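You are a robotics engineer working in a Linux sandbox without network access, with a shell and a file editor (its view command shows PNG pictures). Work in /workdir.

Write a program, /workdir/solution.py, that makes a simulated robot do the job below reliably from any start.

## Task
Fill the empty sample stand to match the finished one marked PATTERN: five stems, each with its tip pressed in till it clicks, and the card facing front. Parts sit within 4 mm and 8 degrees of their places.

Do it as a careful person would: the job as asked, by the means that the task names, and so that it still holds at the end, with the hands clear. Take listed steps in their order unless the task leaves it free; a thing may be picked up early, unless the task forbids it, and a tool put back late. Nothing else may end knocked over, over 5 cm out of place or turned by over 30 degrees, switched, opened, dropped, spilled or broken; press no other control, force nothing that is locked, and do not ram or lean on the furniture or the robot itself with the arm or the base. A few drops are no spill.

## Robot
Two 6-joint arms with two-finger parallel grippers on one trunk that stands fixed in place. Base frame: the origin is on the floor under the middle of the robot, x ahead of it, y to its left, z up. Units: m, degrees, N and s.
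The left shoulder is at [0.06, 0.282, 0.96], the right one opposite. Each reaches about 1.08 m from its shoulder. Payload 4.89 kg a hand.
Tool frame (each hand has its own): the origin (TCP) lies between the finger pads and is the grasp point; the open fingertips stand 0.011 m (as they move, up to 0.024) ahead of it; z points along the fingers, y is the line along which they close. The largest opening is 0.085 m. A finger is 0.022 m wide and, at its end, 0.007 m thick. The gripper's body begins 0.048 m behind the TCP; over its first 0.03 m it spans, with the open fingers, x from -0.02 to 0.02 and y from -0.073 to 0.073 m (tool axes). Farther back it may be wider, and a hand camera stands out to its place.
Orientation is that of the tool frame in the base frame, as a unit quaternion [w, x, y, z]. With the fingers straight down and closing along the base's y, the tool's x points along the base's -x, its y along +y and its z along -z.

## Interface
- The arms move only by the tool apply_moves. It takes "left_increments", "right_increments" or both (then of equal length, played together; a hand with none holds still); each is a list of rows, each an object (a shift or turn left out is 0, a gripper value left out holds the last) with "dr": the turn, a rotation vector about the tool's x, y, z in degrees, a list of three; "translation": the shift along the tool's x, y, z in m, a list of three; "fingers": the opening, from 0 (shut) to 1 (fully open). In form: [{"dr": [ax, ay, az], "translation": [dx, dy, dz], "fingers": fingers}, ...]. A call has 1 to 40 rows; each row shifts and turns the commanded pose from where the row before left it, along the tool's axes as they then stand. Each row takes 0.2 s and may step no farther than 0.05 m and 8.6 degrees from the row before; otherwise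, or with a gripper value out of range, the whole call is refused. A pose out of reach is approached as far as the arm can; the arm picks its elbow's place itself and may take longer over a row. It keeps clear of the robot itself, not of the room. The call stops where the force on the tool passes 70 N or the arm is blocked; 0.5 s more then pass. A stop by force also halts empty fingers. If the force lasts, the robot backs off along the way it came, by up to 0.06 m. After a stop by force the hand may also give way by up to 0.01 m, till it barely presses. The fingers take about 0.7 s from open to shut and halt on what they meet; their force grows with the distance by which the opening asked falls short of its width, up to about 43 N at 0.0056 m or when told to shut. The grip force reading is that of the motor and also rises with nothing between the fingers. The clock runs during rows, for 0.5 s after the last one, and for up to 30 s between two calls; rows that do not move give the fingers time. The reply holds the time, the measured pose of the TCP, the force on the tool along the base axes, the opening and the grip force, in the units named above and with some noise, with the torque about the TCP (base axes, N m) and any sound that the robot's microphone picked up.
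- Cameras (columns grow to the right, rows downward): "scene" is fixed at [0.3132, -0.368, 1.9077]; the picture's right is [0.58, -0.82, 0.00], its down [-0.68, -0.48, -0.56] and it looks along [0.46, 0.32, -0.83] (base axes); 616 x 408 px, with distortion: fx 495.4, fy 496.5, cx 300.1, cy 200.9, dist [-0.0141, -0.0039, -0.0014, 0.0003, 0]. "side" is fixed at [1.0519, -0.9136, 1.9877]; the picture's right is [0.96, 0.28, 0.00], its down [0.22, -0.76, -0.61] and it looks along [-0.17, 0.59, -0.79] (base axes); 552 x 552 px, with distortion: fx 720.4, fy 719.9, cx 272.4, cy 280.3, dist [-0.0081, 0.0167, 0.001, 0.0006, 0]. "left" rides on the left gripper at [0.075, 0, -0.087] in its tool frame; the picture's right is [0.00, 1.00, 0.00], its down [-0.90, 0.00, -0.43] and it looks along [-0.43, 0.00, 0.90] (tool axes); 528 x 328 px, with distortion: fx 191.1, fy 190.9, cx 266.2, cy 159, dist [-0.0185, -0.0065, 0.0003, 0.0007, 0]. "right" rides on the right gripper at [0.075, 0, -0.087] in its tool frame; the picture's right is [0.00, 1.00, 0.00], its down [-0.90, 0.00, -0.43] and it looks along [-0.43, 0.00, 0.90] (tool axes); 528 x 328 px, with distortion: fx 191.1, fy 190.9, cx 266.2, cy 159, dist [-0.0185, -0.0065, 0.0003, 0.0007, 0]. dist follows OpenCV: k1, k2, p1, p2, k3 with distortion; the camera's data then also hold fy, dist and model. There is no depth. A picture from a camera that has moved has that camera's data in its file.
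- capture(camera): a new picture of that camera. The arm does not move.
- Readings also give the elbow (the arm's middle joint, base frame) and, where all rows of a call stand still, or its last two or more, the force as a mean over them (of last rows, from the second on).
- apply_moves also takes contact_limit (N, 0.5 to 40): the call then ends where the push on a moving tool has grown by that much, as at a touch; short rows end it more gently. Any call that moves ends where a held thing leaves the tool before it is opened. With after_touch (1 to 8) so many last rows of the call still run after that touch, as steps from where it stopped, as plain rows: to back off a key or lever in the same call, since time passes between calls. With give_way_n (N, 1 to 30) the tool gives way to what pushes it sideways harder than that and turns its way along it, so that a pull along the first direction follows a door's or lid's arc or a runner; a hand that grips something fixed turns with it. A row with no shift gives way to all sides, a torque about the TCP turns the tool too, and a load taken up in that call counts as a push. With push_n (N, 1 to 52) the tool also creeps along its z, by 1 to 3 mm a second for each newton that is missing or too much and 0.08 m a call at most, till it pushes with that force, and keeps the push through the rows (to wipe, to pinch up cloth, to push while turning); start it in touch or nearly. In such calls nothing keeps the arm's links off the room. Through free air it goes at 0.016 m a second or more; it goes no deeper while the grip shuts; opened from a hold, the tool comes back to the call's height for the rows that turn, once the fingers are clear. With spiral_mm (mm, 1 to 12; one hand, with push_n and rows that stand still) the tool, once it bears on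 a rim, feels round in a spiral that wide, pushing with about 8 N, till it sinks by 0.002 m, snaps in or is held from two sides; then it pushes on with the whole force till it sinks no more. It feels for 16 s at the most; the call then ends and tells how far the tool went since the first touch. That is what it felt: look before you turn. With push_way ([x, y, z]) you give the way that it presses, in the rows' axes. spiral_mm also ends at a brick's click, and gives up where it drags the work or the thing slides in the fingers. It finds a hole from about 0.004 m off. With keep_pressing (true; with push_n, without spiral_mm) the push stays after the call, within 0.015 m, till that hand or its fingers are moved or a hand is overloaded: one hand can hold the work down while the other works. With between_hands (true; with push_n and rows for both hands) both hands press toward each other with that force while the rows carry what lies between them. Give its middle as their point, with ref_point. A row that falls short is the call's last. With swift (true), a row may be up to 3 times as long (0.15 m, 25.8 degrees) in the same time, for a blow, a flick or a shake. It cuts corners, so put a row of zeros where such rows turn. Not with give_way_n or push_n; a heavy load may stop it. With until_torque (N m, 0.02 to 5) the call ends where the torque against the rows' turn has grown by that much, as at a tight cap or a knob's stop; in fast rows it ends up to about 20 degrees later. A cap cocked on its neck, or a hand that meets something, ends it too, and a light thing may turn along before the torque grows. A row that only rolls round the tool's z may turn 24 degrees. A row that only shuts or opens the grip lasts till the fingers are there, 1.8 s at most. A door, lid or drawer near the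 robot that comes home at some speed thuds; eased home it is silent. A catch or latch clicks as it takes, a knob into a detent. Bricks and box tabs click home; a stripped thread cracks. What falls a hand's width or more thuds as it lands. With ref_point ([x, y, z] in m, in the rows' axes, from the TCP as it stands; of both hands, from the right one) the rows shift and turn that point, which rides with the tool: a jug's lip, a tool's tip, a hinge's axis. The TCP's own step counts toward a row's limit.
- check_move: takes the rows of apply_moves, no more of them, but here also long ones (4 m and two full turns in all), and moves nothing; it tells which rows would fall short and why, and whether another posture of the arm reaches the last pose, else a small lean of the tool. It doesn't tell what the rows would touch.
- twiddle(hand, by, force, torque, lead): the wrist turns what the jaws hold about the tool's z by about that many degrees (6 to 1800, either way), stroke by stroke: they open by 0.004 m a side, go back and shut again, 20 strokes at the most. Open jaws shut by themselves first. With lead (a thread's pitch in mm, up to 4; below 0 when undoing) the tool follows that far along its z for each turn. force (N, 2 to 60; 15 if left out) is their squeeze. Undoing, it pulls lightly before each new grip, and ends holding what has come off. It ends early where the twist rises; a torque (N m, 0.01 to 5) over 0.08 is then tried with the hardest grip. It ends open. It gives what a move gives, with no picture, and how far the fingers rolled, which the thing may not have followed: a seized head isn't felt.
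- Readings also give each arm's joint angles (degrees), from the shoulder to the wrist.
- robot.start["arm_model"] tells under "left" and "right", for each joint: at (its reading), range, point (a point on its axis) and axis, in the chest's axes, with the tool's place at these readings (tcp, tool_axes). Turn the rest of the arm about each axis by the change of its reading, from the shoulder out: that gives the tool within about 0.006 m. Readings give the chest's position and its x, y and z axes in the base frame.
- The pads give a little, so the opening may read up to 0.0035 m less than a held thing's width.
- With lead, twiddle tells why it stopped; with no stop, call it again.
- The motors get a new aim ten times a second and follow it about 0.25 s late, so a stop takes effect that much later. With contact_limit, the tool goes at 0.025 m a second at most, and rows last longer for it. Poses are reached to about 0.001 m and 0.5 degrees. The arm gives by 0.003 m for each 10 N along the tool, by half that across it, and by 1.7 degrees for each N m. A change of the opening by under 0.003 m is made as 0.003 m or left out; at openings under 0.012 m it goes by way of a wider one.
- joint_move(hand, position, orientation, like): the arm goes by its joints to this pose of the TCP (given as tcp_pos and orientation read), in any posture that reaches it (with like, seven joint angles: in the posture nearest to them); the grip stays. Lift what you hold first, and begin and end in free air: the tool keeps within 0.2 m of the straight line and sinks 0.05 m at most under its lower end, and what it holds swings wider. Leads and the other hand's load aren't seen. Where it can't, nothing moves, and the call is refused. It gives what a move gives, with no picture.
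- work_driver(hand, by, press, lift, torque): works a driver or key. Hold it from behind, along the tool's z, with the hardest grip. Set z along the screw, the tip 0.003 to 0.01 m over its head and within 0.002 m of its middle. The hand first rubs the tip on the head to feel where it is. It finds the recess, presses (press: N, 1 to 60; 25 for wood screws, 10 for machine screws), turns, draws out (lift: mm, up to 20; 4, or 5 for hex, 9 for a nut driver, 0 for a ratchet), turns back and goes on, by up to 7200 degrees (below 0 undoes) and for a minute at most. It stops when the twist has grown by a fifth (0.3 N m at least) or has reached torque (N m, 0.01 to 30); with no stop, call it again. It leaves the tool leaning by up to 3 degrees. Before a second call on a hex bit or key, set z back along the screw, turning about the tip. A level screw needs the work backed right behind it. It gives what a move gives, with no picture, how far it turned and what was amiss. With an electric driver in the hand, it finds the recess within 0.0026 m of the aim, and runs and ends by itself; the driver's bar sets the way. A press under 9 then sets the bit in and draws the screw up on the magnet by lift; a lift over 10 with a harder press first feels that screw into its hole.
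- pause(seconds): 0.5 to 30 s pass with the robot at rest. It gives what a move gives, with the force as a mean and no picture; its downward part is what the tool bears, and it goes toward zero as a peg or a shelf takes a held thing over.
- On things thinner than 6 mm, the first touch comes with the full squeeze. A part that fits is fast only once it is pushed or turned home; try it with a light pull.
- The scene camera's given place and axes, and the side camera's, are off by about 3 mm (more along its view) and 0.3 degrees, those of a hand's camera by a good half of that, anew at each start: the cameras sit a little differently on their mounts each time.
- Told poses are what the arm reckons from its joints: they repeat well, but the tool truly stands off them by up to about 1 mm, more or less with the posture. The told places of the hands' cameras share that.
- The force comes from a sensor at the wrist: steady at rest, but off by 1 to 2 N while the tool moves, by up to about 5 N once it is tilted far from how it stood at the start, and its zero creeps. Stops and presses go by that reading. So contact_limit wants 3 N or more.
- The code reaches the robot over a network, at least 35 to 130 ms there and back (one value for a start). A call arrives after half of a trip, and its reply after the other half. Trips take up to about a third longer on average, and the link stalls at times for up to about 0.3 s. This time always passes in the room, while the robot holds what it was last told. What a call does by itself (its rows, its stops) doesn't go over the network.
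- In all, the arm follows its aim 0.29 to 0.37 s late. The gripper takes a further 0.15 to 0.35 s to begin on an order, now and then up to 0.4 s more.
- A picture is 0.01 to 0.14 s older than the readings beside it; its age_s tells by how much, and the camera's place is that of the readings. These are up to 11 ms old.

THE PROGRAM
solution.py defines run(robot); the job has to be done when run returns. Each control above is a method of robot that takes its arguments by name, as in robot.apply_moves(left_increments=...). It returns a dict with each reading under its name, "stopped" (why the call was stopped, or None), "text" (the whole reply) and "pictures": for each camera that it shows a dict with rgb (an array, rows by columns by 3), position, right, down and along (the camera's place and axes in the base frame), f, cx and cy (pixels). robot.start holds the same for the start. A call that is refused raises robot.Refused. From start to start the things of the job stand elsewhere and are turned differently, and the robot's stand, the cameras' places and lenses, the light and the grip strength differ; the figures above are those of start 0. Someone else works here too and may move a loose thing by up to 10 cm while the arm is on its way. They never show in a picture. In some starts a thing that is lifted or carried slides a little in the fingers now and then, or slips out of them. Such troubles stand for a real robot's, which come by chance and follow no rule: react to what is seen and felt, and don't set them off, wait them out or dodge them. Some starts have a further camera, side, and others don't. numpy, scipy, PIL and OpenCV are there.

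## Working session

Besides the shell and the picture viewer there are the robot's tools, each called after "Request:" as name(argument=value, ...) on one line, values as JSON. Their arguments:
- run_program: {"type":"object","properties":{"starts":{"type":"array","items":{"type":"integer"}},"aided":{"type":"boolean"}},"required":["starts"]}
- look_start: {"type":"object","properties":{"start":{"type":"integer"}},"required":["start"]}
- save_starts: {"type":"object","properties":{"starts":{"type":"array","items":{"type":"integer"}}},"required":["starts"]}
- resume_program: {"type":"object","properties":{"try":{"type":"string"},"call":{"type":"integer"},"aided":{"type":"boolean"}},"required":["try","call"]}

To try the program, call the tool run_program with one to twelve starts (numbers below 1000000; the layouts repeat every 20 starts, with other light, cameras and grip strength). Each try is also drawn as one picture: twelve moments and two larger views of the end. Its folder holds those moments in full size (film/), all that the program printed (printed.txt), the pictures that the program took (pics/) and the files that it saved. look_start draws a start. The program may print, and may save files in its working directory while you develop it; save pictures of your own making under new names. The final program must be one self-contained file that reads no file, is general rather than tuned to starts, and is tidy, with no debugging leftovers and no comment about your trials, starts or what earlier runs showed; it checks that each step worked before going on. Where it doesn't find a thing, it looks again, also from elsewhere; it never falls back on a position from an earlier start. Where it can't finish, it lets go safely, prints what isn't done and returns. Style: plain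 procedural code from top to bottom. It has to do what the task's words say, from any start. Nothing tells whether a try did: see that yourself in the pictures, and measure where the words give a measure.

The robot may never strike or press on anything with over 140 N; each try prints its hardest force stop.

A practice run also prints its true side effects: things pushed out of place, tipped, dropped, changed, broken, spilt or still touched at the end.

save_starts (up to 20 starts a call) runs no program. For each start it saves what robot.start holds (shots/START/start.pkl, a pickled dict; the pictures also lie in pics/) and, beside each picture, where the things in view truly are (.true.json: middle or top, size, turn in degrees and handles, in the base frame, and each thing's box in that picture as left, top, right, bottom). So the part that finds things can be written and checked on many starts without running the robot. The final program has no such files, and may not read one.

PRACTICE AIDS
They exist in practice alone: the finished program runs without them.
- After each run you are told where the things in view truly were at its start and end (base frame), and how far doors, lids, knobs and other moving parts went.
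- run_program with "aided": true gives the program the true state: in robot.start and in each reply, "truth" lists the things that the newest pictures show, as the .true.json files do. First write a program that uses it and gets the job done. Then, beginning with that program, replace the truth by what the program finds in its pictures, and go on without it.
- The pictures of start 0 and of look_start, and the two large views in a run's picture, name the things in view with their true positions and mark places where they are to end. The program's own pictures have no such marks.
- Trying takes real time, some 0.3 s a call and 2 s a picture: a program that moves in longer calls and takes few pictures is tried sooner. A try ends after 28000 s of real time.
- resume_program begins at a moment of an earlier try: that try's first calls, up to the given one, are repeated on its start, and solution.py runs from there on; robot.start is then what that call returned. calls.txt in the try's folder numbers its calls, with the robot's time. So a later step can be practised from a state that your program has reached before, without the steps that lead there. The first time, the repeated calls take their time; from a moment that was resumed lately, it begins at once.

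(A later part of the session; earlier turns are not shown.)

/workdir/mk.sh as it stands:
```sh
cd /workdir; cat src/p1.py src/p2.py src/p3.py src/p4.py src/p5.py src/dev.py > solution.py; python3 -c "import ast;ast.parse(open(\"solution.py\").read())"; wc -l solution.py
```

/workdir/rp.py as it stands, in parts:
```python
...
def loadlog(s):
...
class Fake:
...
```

```bash
cd /workdir; export OMP_NUM_THREADS=1 OPENBLAS_NUM_THREADS=1; sh mk.sh; cat > t101.py <<'E'
# replays a logged run with final.py and compares every call's arguments
from rp import *
class Same(Fake):
    def __getattr__(s,n):
        f=Fake.__getattr__(s,n)
        def g(**k):
            r=f(**k); o=s.L[s.i][1]
            if k!=o: s.diff.append(s.i)
            return {a:b for a,b in r.items() if a!='truth'}
        return g
for st in sys.argv[1:]:
    G={}; exec(compile(open('final.py').read(),'final','exec'),G); L=loadlog(int(st)); R=Same(L); R.diff=[]
    try: G['run'](R)
    except Stop: pass
    print(st,R.i,len(L),'differing calls',R.diff[:10],len(R.diff), L[0][2].get('chest_position',L[0][2].get('chest position')))
E
(python3 t101.py 279 > o1.txt 2>&1 &) ; python3 t101.py 285; sleep 3; cat o1.txt
```

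```text
2215 solution.py
Setback: the steel ball tip slipped out of the fingers
Setback: the steel ball tip slipped out of the fingers
The stand matches the pattern.
285 481 482 differing calls [] 0 [0.0002, -0.0001, 0.96]
Setback: the silicone tip slipped out of the fingers
The stand matches the pattern.
279 421 422 differing calls [] 0 [-0.0, 0.0001, 0.96]
```

```bash
cd /workdir; cp final.py solution.py; cp final.py final_v1.py; grep -n "note(\|draw(\|truth\|open(" solution.py
```

```text
2055:def withdraw(cell):
2094:            withdraw(cell)
2099:                withdraw(cell)
```

Request:
run_program(starts=[1000,1001,1002,1003,1004,1005,1006,1007,1008,1009])

```text
start 1000: the program ran to its end; ended at 1283 s after 565 calls; force stops 0; side effects: none; picture: runs/043_start1000/film.png
truly, at the start (base frame, m): empty sample stand middle [0.857, -0.108, 0.765], turned -82.0 degrees; header card middle [0.906, -0.38, 0.808], turned -90.0 degrees; pink sample stem middle [0.748, 0.11, 0.784], turned -94.0 degrees; white sample stem middle [0.758, 0.248, 0.784], turned -94.0 degrees; blue sample stem middle [0.744, 0.064, 0.784], turned -94.0 degrees; gold sample stem middle [0.755, 0.202, 0.784], turned -94.0 degrees; green sample stem middle [0.751, 0.156, 0.784], turned -94.0 degrees; mascara brush middle [0.938, -0.151, 0.754], turned 152.0 degrees; silicone tip middle [0.759, -0.403, 0.756], turned -20.0 degrees; large flocked tip middle [0.828, -0.463, 0.775], turned 118.0 degrees; steel ball tip middle [0.831, -0.38, 0.771], turned -90.0 degrees; lip brush middle [0.769, -0.099, 0.754], turned -172.0 degrees; tip board middle [0.866, -0.38, 0.765], turned -90.0 degrees; stem board middle [0.751, 0.156, 0.756], turned -94.0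 degrees; finished wand middle [1.047, -0.331, 0.763], turned 88.0 degrees; finished wand middle [1.047, -0.364, 0.763], turned 92.0 degrees
truly, at the end (base frame, m): empty sample stand middle [0.86, -0.109, 0.765], turned -84.0 degrees; header card middle [0.882, -0.108, 0.813], turned -83.0 degrees; pink sample stem middle [0.837, -0.027, 0.785], turned -131.0 degrees; white sample stem middle [0.842, -0.069, 0.785], turned -99.0 degrees; blue sample stem middle [0.846, -0.111, 0.785], turned -99.0 degrees; gold sample stem middle [0.851, -0.152, 0.785], turned -101.0 degrees; green sample stem middle [0.856, -0.194, 0.785], turned -101.0 degrees; mascara brush middle [0.837, -0.027, 0.824], turned -145.0 degrees; silicone tip middle [0.842, -0.069, 0.821], turned -171.0 degrees; large flocked tip middle [0.846, -0.111, 0.822], turned 153.0 degrees; steel ball tip middle [0.851, -0.152, 0.819], turned -38.0 degrees; lip brush middle [0.856, -0.194, 0.824], turned 161.0 degrees; tip tray middle [0.795, 0.519, 0.757], turned 0.0 degrees; mobile phone middle [0.8, 0.6, 0.754], turned -87.0 degrees
truly, parts that move: right press trigger slides from 0 (shut) to 3 (open) mm: -0 at the start, -0 to -0 on the way, -0 at the end; staking pin slides from 0 (shut) to 6 (open) mm: -0 at the start, -0 to -0 on the way, -0 at the end
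Setback: the flocked tip sticks in its board
Setback: the flocked tip is no longer where it was
The stand matches the pattern.

start 1001: the program ran to its end; ended at 1481 s after 676 calls; force stops 0; side effects: none; picture: runs/043_start1001/film.png
truly, at the start (base frame, m): empty sample stand middle [0.9, -0.026, 0.765], turned -91.0 degrees; header card middle [0.907, -0.28, 0.808], turned -91.0 degrees; pink sample stem middle [0.76, 0.177, 0.784], turned -83.0 degrees; white sample stem middle [0.742, 0.315, 0.784], turned -83.0 degrees; blue sample stem middle [0.765, 0.131, 0.784], turned -83.0 degrees; gold sample stem middle [0.748, 0.269, 0.784], turned -83.0 degrees; green sample stem middle [0.754, 0.223, 0.784], turned -83.0 degrees; silicone tip middle [0.835, -0.456, 0.756], turned -117.0 degrees; large flocked tip middle [0.832, -0.321, 0.774], turned -91.0 degrees; steel ball tip middle [0.832, -0.279, 0.771], turned -91.0 degrees; lip brush middle [0.813, -0.127, 0.754], turned -156.0 degrees; tip board middle [0.867, -0.28, 0.765], turned -91.0 degrees; stem board middle [0.754, 0.223, 0.756], turned -83.0 degrees; finished wand middle [1.047, -0.297, 0.763], turned 96.0 degrees; finished wand middle [1.047, -0.264, 0.763], turned 92.0 degrees; finished wand middle [1.047, -0.231, 0.763], turned 88.0 degrees
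truly, at the end (base frame, m): empty sample stand middle [0.911, -0.021, 0.765], turned -88.0 degrees; header card middle [0.932, -0.018, 0.819], turned -88.0 degrees; pink sample stem middle [0.893, 0.063, 0.785], turned -132.0 degrees; white sample stem middle [0.895, 0.02, 0.785], turned -97.0 degrees; blue sample stem middle [0.896, -0.022, 0.785], turned -96.0 degrees; gold sample stem middle [0.898, -0.064, 0.785], turned -20.0 degrees; green sample stem middle [0.9, -0.106, 0.785], turned -30.0 degrees; mascara brush middle [0.893, 0.063, 0.824], turned -156.0 degrees; silicone tip middle [0.895, 0.02, 0.821], turned -156.0 degrees; large flocked tip middle [0.896, -0.022, 0.822], turned -43.0 degrees; steel ball tip middle [0.898, -0.064, 0.819], turned 27.0 degrees; lip brush middle [0.9, -0.106, 0.824], turned -20.0 degrees; tip tray middle [0.795, 0.619, 0.757], turned 0.0 degrees
truly, parts that move: staking pin slides from 0 (shut) to 6 (open) mm: -0 at the start, -0 to -0 on the way, -0 at the end; right press trigger slides from 0 (shut) to 3 (open) mm: -0 at the start, -0 to -0 on the way, -0 at the end
Setback: the lip brush has not clicked
The stand matches the pattern.

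start 1002: the program ran to its end; ended at 847 s after 440 calls; force stops 0; side effects: none; picture: runs/043_start1002/film.png
truly, at the start (base frame, m): empty sample stand middle [0.699, -0.033, 0.765], turned -85.0 degrees; header card middle [0.706, -0.28, 0.808], turned -90.0 degrees; pink sample stem middle [0.553, 0.172, 0.784], turned -88.0 degrees; white sample stem middle [0.548, 0.311, 0.784], turned -88.0 degrees; blue sample stem middle [0.554, 0.126, 0.784], turned -88.0 degrees; gold sample stem middle [0.549, 0.264, 0.784], turned -88.0 degrees; green sample stem middle [0.551, 0.218, 0.784], turned -88.0 degrees; mascara brush middle [0.517, -0.076, 0.754], turned -149.0 degrees; silicone tip middle [0.631, -0.364, 0.773], turned -90.0 degrees; large flocked tip middle [0.631, -0.322, 0.774], turned -90.0 degrees; steel ball tip middle [0.631, -0.28, 0.771], turned -90.0 degrees; lip brush middle [0.686, -0.463, 0.754], turned -78.0 degrees; tip board middle [0.666, -0.28, 0.765], turned -90.0 degrees; pattern stand middle [0.69, 0.247, 0.803], turned -90.0 degrees; finished wand middle [0.847, -0.297, 0.763], turned 96.0 degrees; applicator wand middle [0.809, 0.436, 0.763], turned 179.0 degrees
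truly, at the end (base frame, m): empty sample stand middle [0.7, -0.032, 0.765], turned -85.0 degrees; header card middle [0.725, -0.031, 0.813], turned -85.0 degrees; pink sample stem middle [0.68, 0.05, 0.785], turned -130.0 degrees; white sample stem middle [0.682, 0.008, 0.785], turned -100.0 degrees; blue sample stem middle [0.686, -0.033, 0.785], turned -99.0 degrees; gold sample stem middle [0.69, -0.075, 0.785], turned -100.0 degrees; green sample stem middle [0.692, -0.117, 0.785], turned -99.0 degrees; mascara brush middle [0.68, 0.05, 0.824], turned -116.0 degrees; silicone tip middle [0.682, 0.008, 0.821], turned -41.0 degrees; large flocked tip middle [0.686, -0.033, 0.822], turned -41.0 degrees; steel ball tip middle [0.69, -0.075, 0.819], turned -41.0 degrees; lip brush middle [0.692, -0.117, 0.824], turned -108.0 degrees; tip tray middle [0.595, 0.619, 0.757], turned 0.0 degrees; mobile phone middle [0.6, 0.7, 0.754], turned -87.0 degrees; stem board middle [0.551, 0.218, 0.756], turned -88.0 degrees; tip board middle [0.666, -0.28, 0.765], turned -90.0 degrees
truly, parts that move: right press trigger slides from 0 (shut) to 3 (open) mm: -0 at the start, -0 to -0 on the way, -0 at the end; staking pin slides from 0 (shut) to 6 (open) mm: -0 at the start, -0 to -0 on the way, -0 at the end
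Setback: the lip brush is no longer where it was
The stand matches the pattern.

start 1003: the program ran to its end; ended at 899 s after 468 calls; force stops 0; side effects: none; picture: runs/043_start1003/film.png
truly, at the start (base frame, m): empty sample stand middle [0.78, 0.044, 0.765], turned -89.0 degrees; header card middle [0.803, -0.208, 0.808], turned -86.0 degrees; pink sample stem middle [0.675, 0.247, 0.784], turned -93.0 degrees; white sample stem middle [0.682, 0.385, 0.784], turned -93.0 degrees; blue sample stem middle [0.672, 0.201, 0.784], turned -93.0 degrees; gold sample stem middle [0.679, 0.339, 0.784], turned -93.0 degrees; green sample stem middle [0.677, 0.293, 0.784], turned -93.0 degrees; mascara brush middle [0.673, -0.395, 0.754], turned -170.0 degrees; silicone tip middle [0.598, -0.371, 0.756], turned -123.0 degrees; large flocked tip middle [0.732, -0.255, 0.774], turned -86.0 degrees; steel ball tip middle [0.729, -0.213, 0.771], turned -86.0 degrees; lip brush middle [0.688, 0.146, 0.754], turned -85.0 degrees; stem board middle [0.677, 0.293, 0.756], turned -93.0 degrees; pattern stand middle [0.795, 0.33, 0.803], turned -98.0 degrees; tip board middle [0.764, -0.211, 0.765], turned -86.0 degrees; applicator wand middle [0.909, 0.486, 0.763], turned 179.0 degrees
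truly, at the end (base frame, m): empty sample stand middle [0.783, 0.045, 0.765], turned -90.0 degrees; header card middle [0.805, 0.044, 0.813], turned -90.0 degrees; pink sample stem middle [0.769, 0.129, 0.785], turned -137.0 degrees; white sample stem middle [0.769, 0.087, 0.785], turned -107.0 degrees; blue sample stem middle [0.769, 0.045, 0.785], turned -105.0 degrees; gold sample stem middle [0.769, 0.002, 0.785], turned -106.0 degrees; green sample stem middle [0.769, -0.039, 0.785], turned -129.0 degrees; mascara brush middle [0.769, 0.129, 0.824], turned -157.0 degrees; silicone tip middle [0.769, 0.087, 0.821], turned -112.0 degrees; large flocked tip middle [0.769, 0.045, 0.822], turned -40.0 degrees; steel ball tip middle [0.769, 0.002, 0.819], turned -40.0 degrees; lip brush middle [0.769, -0.039, 0.824], turned -121.0 degrees; flocked tip middle [0.654, 0.657, 0.757], turned -71.0 degrees; flocked tip middle [0.681, 0.673, 0.757], turned -70.0 degrees; tip tray middle [0.695, 0.669, 0.757], turned 0.0 degrees; stem board middle [0.677, 0.293, 0.756], turned -93.0 degrees
truly, parts that move: right press trigger slides from 0 (shut) to 3 (open) mm: -0 at the start, -0 to -0 on the way, -0 at the end; staking pin slides from 0 (shut) to 6 (open) mm: -0 at the start, -0 to -0 on the way, -0 at the end
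Setback: the lip brush is no longer where it was
The stand matches the pattern.

start 1004: the program ran to its end; ended at 933 s after 460 calls; force stops 0; side effects: none; picture: runs/043_start1004/film.png
truly, at the start (base frame, m): empty sample stand middle [0.876, 0.028, 0.765], turned -93.0 degrees; header card middle [0.906, -0.23, 0.808], turned -90.0 degrees; pink sample stem middle [0.771, 0.25, 0.784], turned -91.0 degrees; white sample stem middle [0.774, 0.389, 0.784], turned -91.0 degrees; blue sample stem middle [0.77, 0.204, 0.784], turned -91.0 degrees; gold sample stem middle [0.773, 0.343, 0.784], turned -91.0 degrees; green sample stem middle [0.772, 0.297, 0.784], turned -91.0 degrees; mascara brush middle [0.931, -0.12, 0.754], turned -178.0 degrees; silicone tip middle [0.836, -0.441, 0.756], turned -50.0 degrees; large flocked tip middle [0.831, -0.272, 0.774], turned -90.0 degrees; steel ball tip middle [0.831, -0.23, 0.771], turned -90.0 degrees; lip brush middle [0.723, -0.122, 0.754], turned -159.0 degrees; stem board middle [0.772, 0.297, 0.756], turned -91.0 degrees; pattern stand middle [0.9, 0.31, 0.803], turned -93.0 degrees; tip tray middle [0.795, 0.669, 0.757], turned 0.0 degrees
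truly, at the end (base frame, m): empty sample stand middle [0.879, 0.028, 0.765], turned -93.0 degrees; header card middle [0.901, 0.028, 0.813], turned -93.0 degrees; pink sample stem middle [0.869, 0.113, 0.785], turned -139.0 degrees; white sample stem middle [0.867, 0.07, 0.785], turned -125.0 degrees; blue sample stem middle [0.865, 0.028, 0.785], turned -129.0 degrees; gold sample stem middle [0.863, -0.014, 0.785], turned -109.0 degrees; green sample stem middle [0.861, -0.055, 0.785], turned -109.0 degrees; mascara brush middle [0.869, 0.113, 0.824], turned -156.0 degrees; silicone tip middle [0.867, 0.07, 0.821], turned 111.0 degrees; large flocked tip middle [0.865, 0.028, 0.822], turned -48.0 degrees; steel ball tip middle [0.863, -0.014, 0.819], turned -48.0 degrees; lip brush middle [0.861, -0.055, 0.824], turned -161.0 degrees
truly, parts that move: staking pin slides from 0 (shut) to 6 (open) mm: -0 at the start, -0 to -0 on the way, -0 at the end; right press trigger slides from 0 (shut) to 3 (open) mm: -0 at the start, -0 to -0 on the way, -0 at the end
The stand matches the pattern.

start 1005: the program ran to its end; ended at 800 s after 378 calls; force stops 0; side effects: none; picture: runs/043_start1005/film.png
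truly, at the start (base frame, m): empty sample stand middle [0.866, -0.124, 0.765], turned -86.0 degrees; header card middle [0.906, -0.38, 0.808], turned -90.0 degrees; pink sample stem middle [0.764, 0.067, 0.784], turned -76.0 degrees; white sample stem middle [0.73, 0.201, 0.784], turned -76.0 degrees; blue sample stem middle [0.775, 0.022, 0.784], turned -76.0 degrees; gold sample stem middle [0.741, 0.157, 0.784], turned -76.0 degrees; green sample stem middle [0.752, 0.112, 0.784], turned -76.0 degrees; mascara brush middle [0.922, -0.56, 0.754], turned -98.0 degrees; silicone tip middle [0.714, -0.433, 0.756], turned 129.0 degrees; large flocked tip middle [0.831, -0.422, 0.774], turned -90.0 degrees; steel ball tip middle [0.831, -0.38, 0.771], turned -90.0 degrees; lip brush middle [0.722, -0.32, 0.754], turned 119.0 degrees; stem board middle [0.752, 0.112, 0.756], turned -76.0 degrees; pattern stand middle [0.897, 0.175, 0.803], turned -98.0 degrees
truly, at the end (base frame, m): empty sample stand middle [0.868, -0.122, 0.765], turned -86.0 degrees; header card middle [0.891, -0.12, 0.813], turned -86.0 degrees; pink sample stem middle [0.848, -0.039, 0.785], turned -115.0 degrees; white sample stem middle [0.851, -0.081, 0.785], turned -84.0 degrees; blue sample stem middle [0.854, -0.123, 0.785], turned -25.0 degrees; gold sample stem middle [0.856, -0.165, 0.785], turned -86.0 degrees; green sample stem middle [0.86, -0.206, 0.785], turned -86.0 degrees; mascara brush middle [0.848, -0.039, 0.824], turned -150.0 degrees; silicone tip middle [0.851, -0.081, 0.821], turned -141.0 degrees; large flocked tip middle [0.854, -0.123, 0.822], turned -41.0 degrees; steel ball tip middle [0.856, -0.165, 0.819], turned -41.0 degrees; lip brush middle [0.86, -0.206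, 0.824], turned -109.0 degrees; tip tray middle [0.795, 0.519, 0.757], turned 0.0 degrees; mobile phone middle [0.8, 0.6, 0.754], turned -87.0 degrees
truly, parts that move: right press trigger slides from 0 (shut) to 3 (open) mm: -0 at the start, -0 to -0 on the way, -0 at the end; staking pin slides from 0 (shut) to 6 (open) mm: -0 at the start, -0 to -0 on the way, -0 at the end
The stand matches the pattern.

start 1006: the program ran to its end; ended at 958 s after 538 calls; force stops 0; side effects: none; picture: runs/043_start1006/film.png
truly, at the start (base frame, m): empty sample stand middle [0.862, 0.038, 0.765], turned -97.0 degrees; header card middle [0.906, -0.23, 0.808], turned -90.0 degrees; pink sample stem middle [0.781, 0.249, 0.784], turned -90.0 degrees; white sample stem middle [0.781, 0.387, 0.784], turned -90.0 degrees; blue sample stem middle [0.781, 0.202, 0.784], turned -90.0 degrees; gold sample stem middle [0.781, 0.341, 0.784], turned -90.0 degrees; green sample stem middle [0.781, 0.295, 0.784], turned -90.0 degrees; mascara brush middle [0.749, -0.29, 0.754], turned -149.0 degrees; silicone tip middle [0.831, -0.314, 0.773], turned -90.0 degrees; large flocked tip middle [0.831, -0.272, 0.774], turned -90.0 degrees; steel ball tip middle [0.831, -0.23, 0.771], turned -90.0 degrees; lip brush middle [0.749, -0.139, 0.754], turned 114.0 degrees; stem board middle [0.781, 0.295, 0.756], turned -90.0 degrees; pattern stand middle [0.895, 0.337, 0.803], turned -99.0 degrees
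truly, at the end (base frame, m): empty sample stand middle [0.862, 0.038, 0.765], turned -97.0 degrees; header card middle [0.883, 0.035, 0.813], turned -97.0 degrees; pink sample stem middle [0.858, 0.123, 0.785], turned -142.0 degrees; white sample stem middle [0.852, 0.082, 0.785], turned -112.0 degrees; blue sample stem middle [0.847, 0.04, 0.785], turned -112.0 degrees; gold sample stem middle [0.842, -0.002, 0.785], turned -112.0 degrees; green sample stem middle [0.838, -0.043, 0.785], turned -112.0 degrees; mascara brush middle [0.858, 0.123, 0.824], turned -120.0 degrees; silicone tip middle [0.852, 0.082, 0.821], turned -52.0 degrees; large flocked tip middle [0.847, 0.04, 0.822], turned -52.0 degrees; steel ball tip middle [0.842, -0.002, 0.819], turned -52.0 degrees; lip brush middle [0.838, -0.043, 0.824], turned -118.0 degrees
truly, parts that move: right press trigger slides from 0 (shut) to 3 (open) mm: -0 at the start, -0 to -0 on the way, -0 at the end; staking pin slides from 0 (shut) to 6 (open) mm: -0 at the start, -0 to -0 on the way, -0 at the end
The stand matches the pattern.

start 1007: the program ran to its end; ended at 777 s after 396 calls; force stops 0; side effects: none; picture: runs/043_start1007/film.png
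truly, at the start (base frame, m): empty sample stand middle [0.662, 0.104, 0.765], turned -90.0 degrees; header card middle [0.706, -0.18, 0.808], turned -90.0 degrees; pink sample stem middle [0.565, 0.296, 0.784], turned -90.0 degrees; white sample stem middle [0.565, 0.435, 0.784], turned -90.0 degrees; blue sample stem middle [0.565, 0.25, 0.784], turned -90.0 degrees; gold sample stem middle [0.565, 0.389, 0.784], turned -90.0 degrees; green sample stem middle [0.565, 0.342, 0.784], turned -90.0 degrees; mascara brush middle [0.607, -0.06, 0.754], turned 154.0 degrees; silicone tip middle [0.706, -0.372, 0.756], turned -125.0 degrees; large flocked tip middle [0.631, -0.222, 0.774], turned -90.0 degrees; steel ball tip middle [0.631, -0.18, 0.771], turned -90.0 degrees; lip brush middle [0.571, -0.291, 0.754], turned -88.0 degrees; tip board middle [0.666, -0.18, 0.765], turned -90.0 degrees; stem board middle [0.565, 0.342, 0.756], turned -90.0 degrees; pattern stand middle [0.688, 0.367, 0.803], turned -81.0 degrees; finished wand middle [0.847, -0.131, 0.763], turned 88.0 degrees
truly, at the end (base frame, m): empty sample stand middle [0.663, 0.102, 0.765], turned -90.0 degrees; header card middle [0.689, 0.102, 0.813], turned -90.0 degrees; pink sample stem middle [0.65, 0.187, 0.785], turned -135.0 degrees; white sample stem middle [0.65, 0.145, 0.785], turned -74.0 degrees; blue sample stem middle [0.65, 0.102, 0.785], turned -105.0 degrees; gold sample stem middle [0.649, 0.061, 0.785], turned -105.0 degrees; green sample stem middle [0.649, 0.019, 0.785], turned -105.0 degrees; mascara brush middle [0.65, 0.186, 0.824], turned 150.0 degrees; silicone tip middle [0.65, 0.145, 0.821], turned -121.0 degrees; large flocked tip middle [0.65, 0.102, 0.822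], turned -45.0 degrees; steel ball tip middle [0.649, 0.061, 0.819], turned -45.0 degrees; lip brush middle [0.649, 0.019, 0.824], turned -146.0 degrees; stem board middle [0.565, 0.341, 0.756], turned -90.0 degrees; tip tray middle [0.595, 0.719, 0.757], turned 0.0 degrees; flocked tip middle [0.638, 0.708, 0.757], turned -75.0 degrees; pattern stand middle [0.688, 0.367, 0.803], turned -81.0 degrees
truly, parts that move: right press trigger slides from 0 (shut) to 3 (open) mm: -0 at the start, -0 to -0 on the way, -0 at the end; staking pin slides from 0 (shut) to 6 (open) mm: -0 at the start, -0 to -0 on the way, -0 at the end
The stand matches the pattern.

start 1008: the program ran to its end; ended at 1027 s after 517 calls; force stops 0; side effects: none; picture: runs/043_start1008/film.png
truly, at the start (base frame, m): empty sample stand middle [0.855, 0.007, 0.765], turned -85.0 degrees; header card middle [0.854, -0.232, 0.808], turned -89.0 degrees; pink sample stem middle [0.717, 0.243, 0.784], turned -91.0 degrees; white sample stem middle [0.718, 0.381, 0.784], turned -91.0 degrees; blue sample stem middle [0.716, 0.197, 0.784], turned -91.0 degrees; gold sample stem middle [0.717, 0.335, 0.784], turned -91.0 degrees; green sample stem middle [0.717, 0.289, 0.784], turned -91.0 degrees; mascara brush middle [0.743, -0.296, 0.754], turned -157.0 degrees; silicone tip middle [0.781, -0.318, 0.773], turned -89.0 degrees; large flocked tip middle [0.78, -0.276, 0.774], turned -89.0 degrees; steel ball tip middle [0.779, -0.234, 0.771], turned -89.0 degrees; tip board middle [0.814, -0.233, 0.765], turned -89.0 degrees; stem board middle [0.717, 0.289, 0.756], turned -91.0 degrees
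truly, at the end (base frame, m): empty sample stand middle [0.857, 0.006, 0.765], turned -85.0 degrees; header card middle [0.879, 0.008, 0.813], turned -85.0 degrees; pink sample stem middle [0.837, 0.089, 0.785], turned -130.0 degrees; white sample stem middle [0.84, 0.047, 0.785], turned -101.0 degrees; blue sample stem middle [0.843, 0.005, 0.785], turned -101.0 degrees; gold sample stem middle [0.847, -0.037, 0.785], turned -101.0 degrees; green sample stem middle [0.85, -0.079, 0.785], turned -101.0 degrees; mascara brush middle [0.837, 0.089, 0.824], turned 28.0 degrees; silicone tip middle [0.84, 0.047, 0.821], turned -39.0 degrees; large flocked tip middle [0.843, 0.005, 0.822], turned -39.0 degrees; steel ball tip middle [0.847, -0.037, 0.819], turned -39.0 degrees; lip brush middle [0.85, -0.079, 0.824], turned 146.0 degrees; tip tray middle [0.745, 0.669, 0.757], turned 0.0 degrees; stem board middle [0.717, 0.289, 0.756], turned -91.0 degrees; flocked tip middle [0.746, 0.688, 0.757], turned 109.0 degrees
truly, parts that move: right press trigger slides from 0 (shut) to 3 (open) mm: -0 at the start, -0 to -0 on the way, -0 at the end; staking pin slides from 0 (shut) to 6 (open) mm: -0 at the start, -0 to -0 on the way, -0 at the end
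Setback: the mascara brush is no longer where it was
The stand matches the pattern.

start 1009: the program ran to its end; ended at 1045 s after 517 calls; force stops 0; side effects: none; picture: runs/043_start1009/film.png
truly, at the start (base frame, m): empty sample stand middle [0.763, -0.012, 0.765], turned -83.0 degrees; header card middle [0.806, -0.28, 0.808], turned -90.0 degrees; pink sample stem middle [0.666, 0.195, 0.784], turned -79.0 degrees; white sample stem middle [0.639, 0.331, 0.784], turned -79.0 degrees; blue sample stem middle [0.675, 0.149, 0.784], turned -79.0 degrees; gold sample stem middle [0.648, 0.285, 0.784], turned -79.0 degrees; green sample stem middle [0.657, 0.24, 0.784], turned -79.0 degrees; mascara brush middle [0.655, 0.011, 0.754], turned 132.0 degrees; silicone tip middle [0.694, -0.44, 0.756], turned 35.0 degrees; large flocked tip middle [0.668, -0.385, 0.755], turned -144.0 degrees; steel ball tip middle [0.731, -0.28, 0.771], turned -90.0 degrees; lip brush middle [0.653, -0.317, 0.754], turned -146.0 degrees; stem board middle [0.657, 0.24, 0.756], turned -79.0 degrees; pattern stand middle [0.787, 0.283, 0.803], turned -95.0 degrees; tip board middle [0.766, -0.28, 0.765], turned -90.0 degrees
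truly, at the end (base frame, m): empty sample stand middle [0.764, -0.012, 0.765], turned -83.0 degrees; header card middle [0.786, -0.01, 0.813], turned -83.0 degrees; pink sample stem middle [0.739, 0.07, 0.785], turned -117.0 degrees; white sample stem middle [0.744, 0.028, 0.785], turned -85.0 degrees; blue sample stem middle [0.75, -0.014, 0.785], turned -87.0 degrees; gold sample stem middle [0.755, -0.055, 0.785], turned -86.0 degrees; green sample stem middle [0.76, -0.097, 0.785], turned -87.0 degrees; mascara brush middle [0.739, 0.07, 0.824], turned -150.0 degrees; silicone tip middle [0.744, 0.028, 0.821], turned -106.0 degrees; large flocked tip middle [0.75, -0.014, 0.822], turned -150.0 degrees; steel ball tip middle [0.755, -0.055, 0.819], turned -38.0 degrees; lip brush middle [0.76, -0.097, 0.824], turned -60.0 degrees; flocked tip middle [0.654, 0.607, 0.757], turned -71.0 degrees; flocked tip middle [0.644, 0.628, 0.757], turned -6.0 degrees; tip tray middle [0.695, 0.619, 0.757], turned 0.0 degrees; flocked tip middle [0.696, 0.638, 0.757], turned 109.0 degrees
truly, parts that move: right press trigger slides from 0 (shut) to 3 (open) mm: -0 at the start, -0 to -0 on the way, -0 at the end; staking pin slides from 0 (shut) to 6 (open) mm: -0 at the start, -0 to -0 on the way, -0 at the end; right press air lever turns from 90 (shut) to 0 (open) degrees: 0 at the start, 0 to 0 on the way, 0 at the end; kitchen scale tare button slides from 0 (shut) to 2 (open) mm: -0 at the start, -0 to -0 on the way, -0 at the end
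Setback: the card would not go in
The stand matches the pattern.
```

View /workdir/runs/043_start1001/film.png

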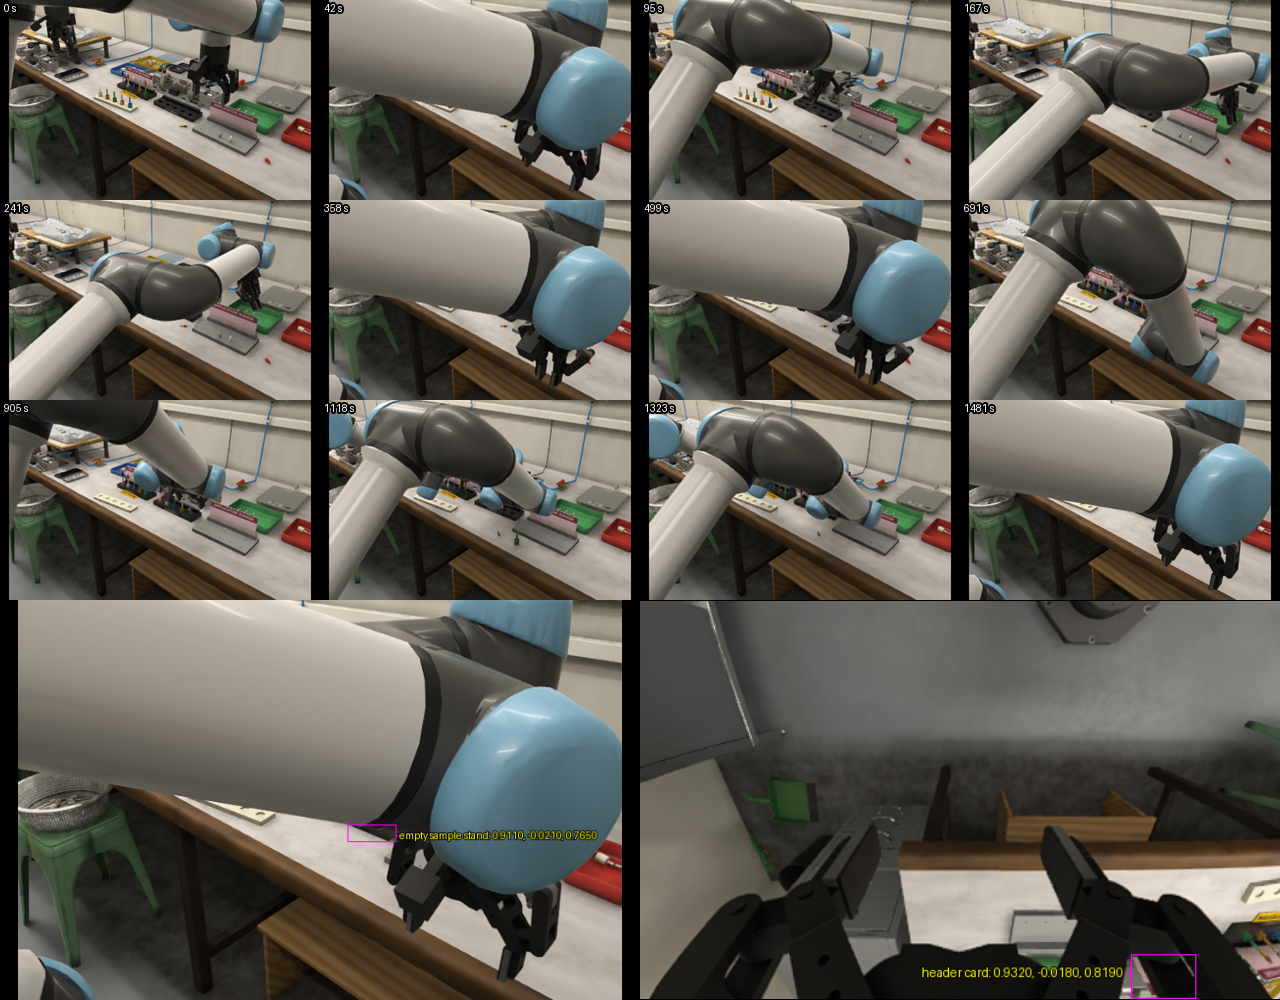

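```bash
cd /workdir; ls runs/043_start1001 runs/043_start1001/film; ls runs/043_start1001/pics | tail -30; tail -62 runs/043_start1001/calls.txt | cut -c1-220
```

```text
runs/043_start1001:
calls.txt
film
film.png
pics
printed.txt
solution.py

runs/043_start1001/film:
00_0s.png
01_42s.png
02_95s.png
03_167s.png
04_241s.png
05_358s.png
06_499s.png
07_691s.png
08_905s.png
09_1118s.png
10_1323s.png
11_1481s.png
690_right.json
690_right.png
700_right.json
700_right.png
701_left.json
701_left.png
703_right.json
703_right.png
704_left.json
704_left.png
706_right.json
706_right.png
707_left.json
707_left.png
717_left.json
717_left.png
719_left.json
719_left.png
721_left.json
721_left.png
723_left.json
723_left.png
727_right.json
727_right.png
729_right.json
729_right.png
731_right.json
731_right.png
733_right.json
733_right.png
615 1364.5 s capture
616 1366.2 s apply_moves
617 1366.2 s capture
618 1366.3 s capture
619 1368.2 s apply_moves
620 1369.7 s apply_moves
621 1371.0 s apply_moves
622 1372.4 s apply_moves
623 1373.7 s apply_moves
624 1375.0 s apply_moves
625 1376.4 s apply_moves
626 1377.7 s apply_moves
627 1379.0 s apply_moves
628 1380.4 s apply_moves
629 1381.9 s apply_moves
630 1383.4 s apply_moves
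631 1389.6 s apply_moves
632 1393.4 s apply_moves
633 1393.4 s capture
634 1395.1 s apply_moves
635 1397.7 s apply_moves
636 1399.4 s apply_moves
637 1400.9 s apply_moves
638 1402.7 s apply_moves
639 1404.4 s apply_moves
640 1406.1 s apply_moves
641 1409.4 s apply_moves
642 1415.2 s apply_moves
643 1415.2 s capture
644 1415.3 s capture
645 1417.8 s apply_moves
646 1417.8 s capture
647 1417.9 s capture
648 1420.5 s apply_moves
649 1420.6 s capture
650 1420.7 s capture
651 1423.9 s apply_moves
652 1425.8 s apply_moves
653 1427.5 s apply_moves
654 1429.0 s apply_moves
655 1431.7 s apply_moves
656 1433.0 s apply_moves
657 1438.8 s apply_moves
658 1444.7 s apply_moves
659 1449.7 s apply_moves
660 1449.7 s capture
661 1452.1 s apply_moves
662 1452.1 s capture
663 1455.1 s apply_moves
664 1455.1 s capture
665 1457.3 s apply_moves
666 1457.3 s capture
667 1462.5 s apply_moves
668 1467.8 s apply_moves
669 1467.9 s capture
670 1470.0 s apply_moves
671 1470.0 s capture
672 1472.8 s apply_moves
673 1472.9 s capture
674 1475.0 s apply_moves
675 1475.0 s capture
676 1480.8 s apply_moves
```

```bash
cd /workdir; python3 - <<'E'
import cv2,numpy as np
d='runs/043_start1001/pics/'
fs=['700_right','701_left','703_right','704_left','706_right','707_left','721_left','723_left']
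ims=[cv2.resize(cv2.imread(d+f+'.png'),None,fx=1.5,fy=1.5,interpolation=cv2.INTER_CUBIC) for f in fs]
cv2.imwrite('v/a.png',np.vstack([np.hstack(ims[i:i+2]) for i in range(0,8,2)]))
E
```

```text
(no output)
```

View /workdir/v/a.png

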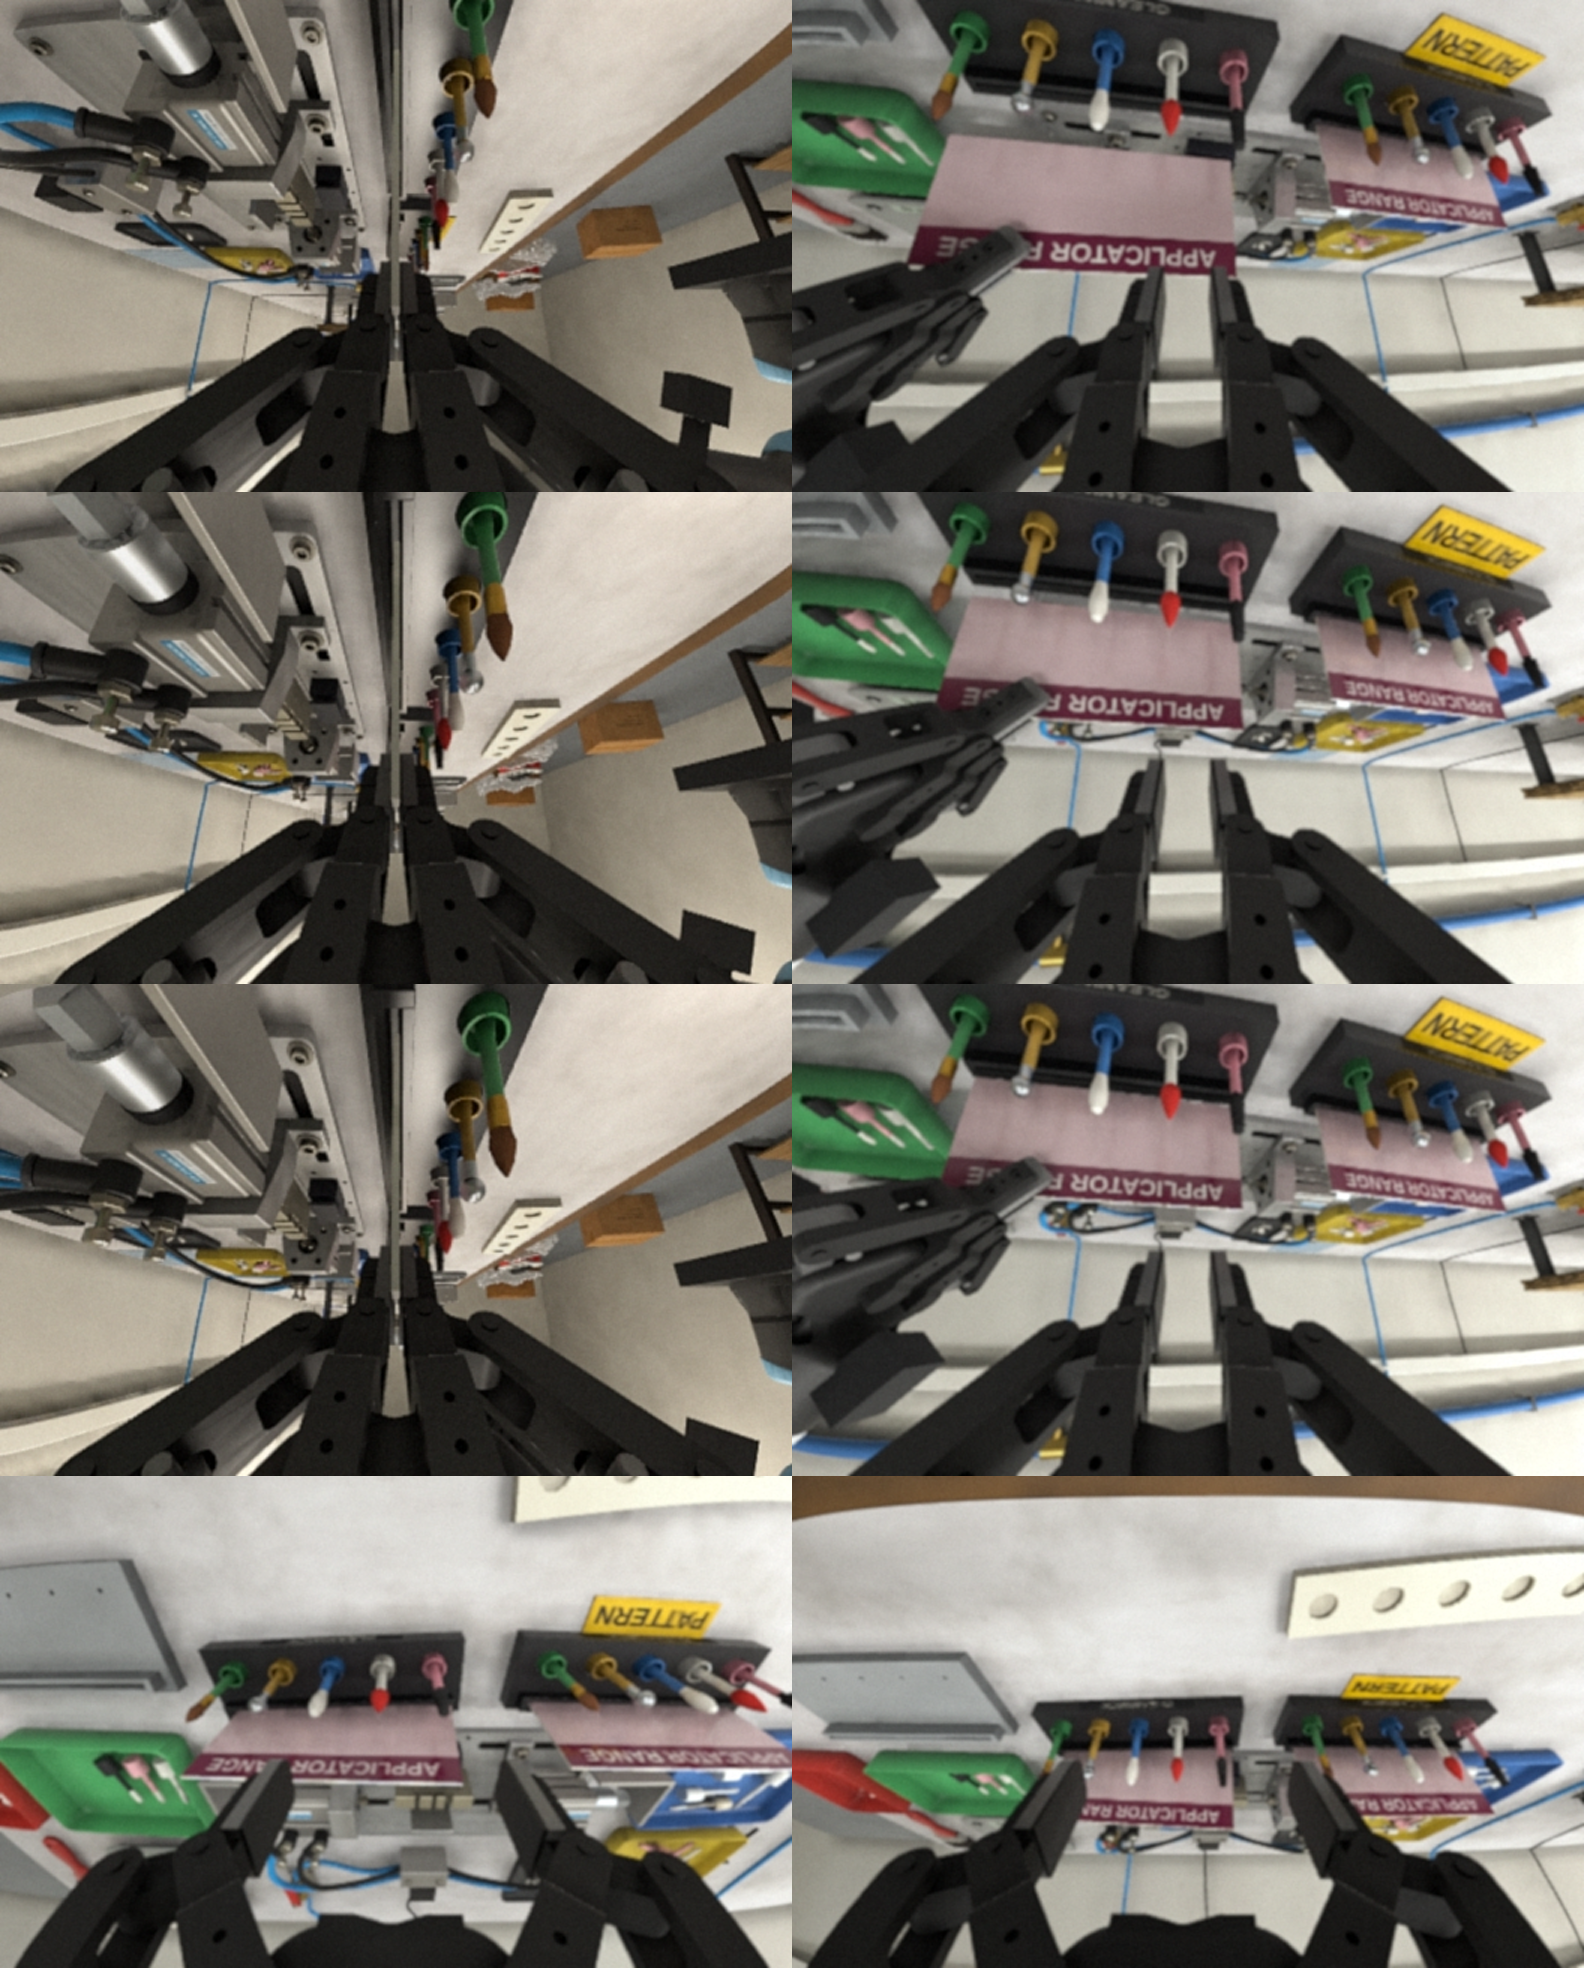

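```bash
cd /workdir; head -40 src/c1.py src/c2.py src/c3.py | cut -c1-200; cat t90.py; cat dv.py | head -50
```

```text
==> src/c1.py <==
import pickle
def run(robot):
    cell=SimpleNamespace(robot=robot,reading=robot.start,aim={})
    for h in SIDE: cell.aim[h]=measured(cell,h)
    T=robot.start['truth']; T={x['name']:x for x in (T.get('things') if isinstance(T,dict) else T)}
    out={'start':{k:v for k,v in robot.start.items() if k!='pictures'},'startpics':{h:robot.start['pictures'][h] for h in SIDE},'pics':[]}
    def shot(h,tag):
        r=robot.capture(camera=h); out['pics'].append((tag,h,r['pictures'][h],{k:v for k,v in cell.reading.items() if k not in('pictures','truth')},r.get('truth')))
    sx=T['header card']['centre'][0]
    for h,ys in (('left',(0.3,0.08)),('right',(-0.16,-0.4))):
        for y in ys: travel(cell,h,(np.array([0.58,y,0.98]),tool(0,15))); shot(h,'near')
        if h=='left': move(cell,h,(np.array([0.58,0.3,0.98]),tool(0,15)))
    for h,ys in (('right',(-0.45,-0.2)),('left',(0.28,0.05))):
        for y in ys:
            g=(np.array([sx-0.04,y,0.93]),tool(0,0))
            if not posture(h,g): g=(np.array([sx-0.04,y,0.93]),tool(0,10))
            travel(cell,h,g); shot(h,'far')
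        park(cell,h)
    pickle.dump(out,open('survey.pkl','wb'))

==> src/c2.py <==
def run(robot):
    cell=SimpleNamespace(robot=robot,reading=robot.start,aim={},mounts={},lens_shift={},white={})
    for h in SIDE:
        pose=cell.aim[h]=measured(cell,h); raw=robot.start['pictures'][h]
        cell.mounts[h]=local(pose,raw['position']),np.array([raw['right'],raw['down'],raw['along']])@pose[1]
        cell.lens_shift[h]=np.zeros(3); cell.white[h]=np.float32([200]*3)
    pics=[]
    for h,ys in (('left',(0.08,0.3)),('right',(-0.16,-0.4))):
        for y in ys: travel(cell,h,(np.array([0.58,y,0.98]),tool(0,15))); pics.append(take(cell,h))
        calibrate(cell,h,pics[-2:])
    spots={}
    for n in LOOKS: spots[n],sc=best_spot(pics,LOOKS[n],spots.values()); print(n,spots[n],sc)
    x=spots['tip board'][0]+0.04
    for h,ys in (('left',(spots['stand'][1]+0.06,spots['pattern'][1]+0.02)),('right',(spots['tip board'][1]+0.09,spots['tip board'][1]-0.11))):
        for y in ys:
            for back,z,tilts in ((0.17,0.91,(25,)),(0.03,0.92,(0,10,20,30))):
                for t in tilts:
                    g=np.array([x-back,y,z]),tool(0,t)
                    if posture(h,shifted(g,0.03*UP)): break
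                print(h,g[0],t)
                travel(cell,h,g); take(cell,h)
        park(cell,h)

==> src/c3.py <==

def run(robot):
    cell = SimpleNamespace(robot=robot, reading=robot.start, aim={}, mounts={}, lens_shift={}, white={}, held=None,
                           clicked=False, area=(0.70, 0.77, -0.45, 0.45), spots={}, parts={}, sockets={},
                           stations=[], records=[], misses=[], pressed=set(), card_in="tip board",
                           tries=dict.fromkeys([*RODS, "card"], 0))
    for hand in SIDE:
        pose, raw = measured(cell, hand), robot.start["pictures"][hand]
        cell.aim[hand], cell.lens_shift[hand], cell.white[hand] = pose, np.zeros(3), np.float32([200] * 3)
        cell.mounts[hand] = local(pose, raw["position"]), np.array([raw["right"], raw["down"], raw["along"]]) @ pose[1]
    survey(cell)
    rng=np.random.default_rng(int(robot.start["pictures"]["left"]["rgb"].sum()))
    V=[(90,0,0,0),(90,0,0,1),(75,0,0,1),(-62,0,0,1),(90,30,0,1),(90,0,0.007,1),(45,0,0,0),(-75,-30,0,1)]
    def pl(cell,name):
        skew,tilt,slide,touch=v
        for hand,flip in itertools.product(hands_for(cell.parts[name].foot),(1,-1)):
            p=lying_grip(cell,name,RODS[name].length/2,tilt,skew,flip,slide); p.hand=hand; p.endwise=touch
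            if clearance(hand,p.pose,hand_points(p.width),obstacles(cell,(name,)))>0.003 and abs(bearing(p.pose[1]@[-1,0,0]))<110: return p
    for name in rng.permutation(list(TIPS)):
        name=str(name)
        for k in [-1]+list(rng.permutation(len(V))):
            try:
                if name not in cell.parts: survey(cell)
                if name not in cell.parts: break
                v=V[k]; plan=approach(cell,name,pl if k>=0 else plan_rescue if lies(cell.parts[name]) else plan_pick)
                if not plan: continue
                note('TRY',name[:3],k); pick(cell,name,plan); hand=plan.hand; w=opening(cell,hand); here=cell.aim[hand]
                travel(cell,hand,shifted(here,[0,0.15,0.12])); w2=opening(cell,hand); note('CARRIED',name[:3],k,w*1000,w2*1000)
                set_down(cell)
            except Setback as e:
                note('FAILED',name[:3],k,e)
                if cell.held: set_down(cell)
from rp import *
for d in sorted(glob.glob('runs/03[3-9]_start*')+glob.glob('runs/04*_start*')):
    if not os.path.exists(d+'/log.pkl'): continue
    L=pickle.load(open(d+'/log.pkl','rb')); N=[l.split() for l in open(d+'/notes.txt')]
    hc=[int(l[0]) for l in N if l[1:3]==['held','card']]
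    if not hc: continue
    low={int(l[0]):float(l[3]) for l in N if len(l)>2 and l[1]=='lower' and int(l[0])>hc[0]}
    T={}; o=[]
    for j,(n,k,r) in enumerate(L):
        if isinstance(r,dict): T.update(things(r))
        if j+1 in low:
            s,c=T['empty sample stand'],T['header card']; a=np.radians(s['yaw']+90); u=np.array([np.cos(a),np.sin(a)]); v=np.array([-u[1],u[0]])
            e=(np.array(c['centre'][:2])-s['centre'][:2])*1000
            o.append('%.1f,%.1f,y%.1f,t%.0f,z%.0f%s'%(e@u-22,e@v,(c['yaw']-s['yaw']+90)%180-90,c['tilt'],c['centre'][2]*1000-813,'*' if low[j+1]<5.5 else ''))
    print(d[-3:],' '.join(o))
print(c,s)
import pickle,numpy as np,cv2,glob
from lib0 import sheet
import lib0
def sv(s):
    d=pickle.load(open(glob.glob(f'runs/*_start{s}/survey.pkl')[-1],'rb')); return d
def tru(s):
    st,th=lib0.load(s%20); 
    for f in glob.glob(f'runs/*_start{100+s%20}/survey.pkl'):
        d=pickle.load(open(f,'rb'))
        for t in [d['start']['truth']]+[p[4] for p in d['pics']]:
            for x in (t.get('things') if isinstance(t,dict) else t) or []: th.setdefault(x['name'],x)
    return th
def src(*n): return ''.join(open(f'/workdir/src/{i}.py').read() for i in n)
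def mkcell(G,d,cal=True):
    from types import SimpleNamespace
    cell=SimpleNamespace(area=(0.70,0.77,-0.45,0.45),spots={},card_in='tip board',reading=d['start'],mounts={},lens_shift={h:np.zeros(3) for h in G['SIDE']},white={h:np.float32([200]*3) for h in G['SIDE']})
    for h in G['SIDE']:
        pose=G['measured'](cell,h); raw=d['startpics'][h]
        cell.mounts[h]=G['local'](pose,raw['position']),np.array([raw['right'],raw['down'],raw['along']])@pose[1]
    pics=[]
    for k,(tag,h,raw,r,t) in enumerate(d['pics']):
        if k==4:
            for hh in G['SIDE']: G['calibrate'](cell,hh,[p for p in pics if p.hand==hh])
            for n in G['LOOKS']: cell.spots[n],sc=G['best_spot'](pics,G['LOOKS'][n],cell.spots.values(),(0.74,0),0.55)
            back=max(cell.spots['tip board'][0]+0.04,cell.spots['pattern'][0]+0.005)
            cell.area=(back-0.21,back+0.07,cell.spots['tip board'][1]-0.25,cell.spots['pattern'][1]+0.2)
        cell.reading=r; p=G['picture'](cell,h,raw); p.tag=tag; pics.append(p)
    return cell,pics

def logs(s,run='*'):
    return pickle.load(open(sorted(glob.glob(f'runs/{run}_start{s}/log.pkl'))[-1],'rb'))
def things(d):
    t=d.get('truth') if isinstance(d,dict) else None
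    return {x['name']:x for x in ((t.get('things') if isinstance(t,dict) else t) or [])} if t else {}
def survey_data(G,s):
    """cell, near pics, survey pics, truth"""
    if s<110:
        cell,p=mkcell(G,sv(s)); return cell,p[:4],p[4:],tru(s)
    L=logs(s,'015'); st=L[0][2]; r=st; T={}; P=[]
    for n,k,d in L:
        for a,b in things(d).items(): T.setdefault(a,b)
        if n=='capture': P.append(('near' if len(P)<4 else 'far',k['camera'],d['pictures'][k['camera']],r,None))
        else: r=d
    cell,p=mkcell(G,{'start':st,'startpics':st['pictures'],'pics':P}); return cell,p[:4],p[4:],T
TN={'pink stem':'pink sample stem','white stem':'white sample stem','blue stem':'blue sample stem','gold stem':'gold sample stem','green stem':'green sample stem','flocked tip':'large flocked tip','pattern':'pattern stand','stand':'empty sample stand','card':'header card'}
def draw(G,pic,bodies,im=None,col=(0,255,0),scale=3):
    if im is None: im=cv2.resize(pic.raw['rgb'],None,fx=scale,fy=scale,interpolation=cv2.INTER_CUBIC)
    for b in bodies:
        if ((b-pic.eye)@pic.axes[2]).min()<0.005: continue
        q=(G['project'](pic,b)+0.5)*scale-0.5
```

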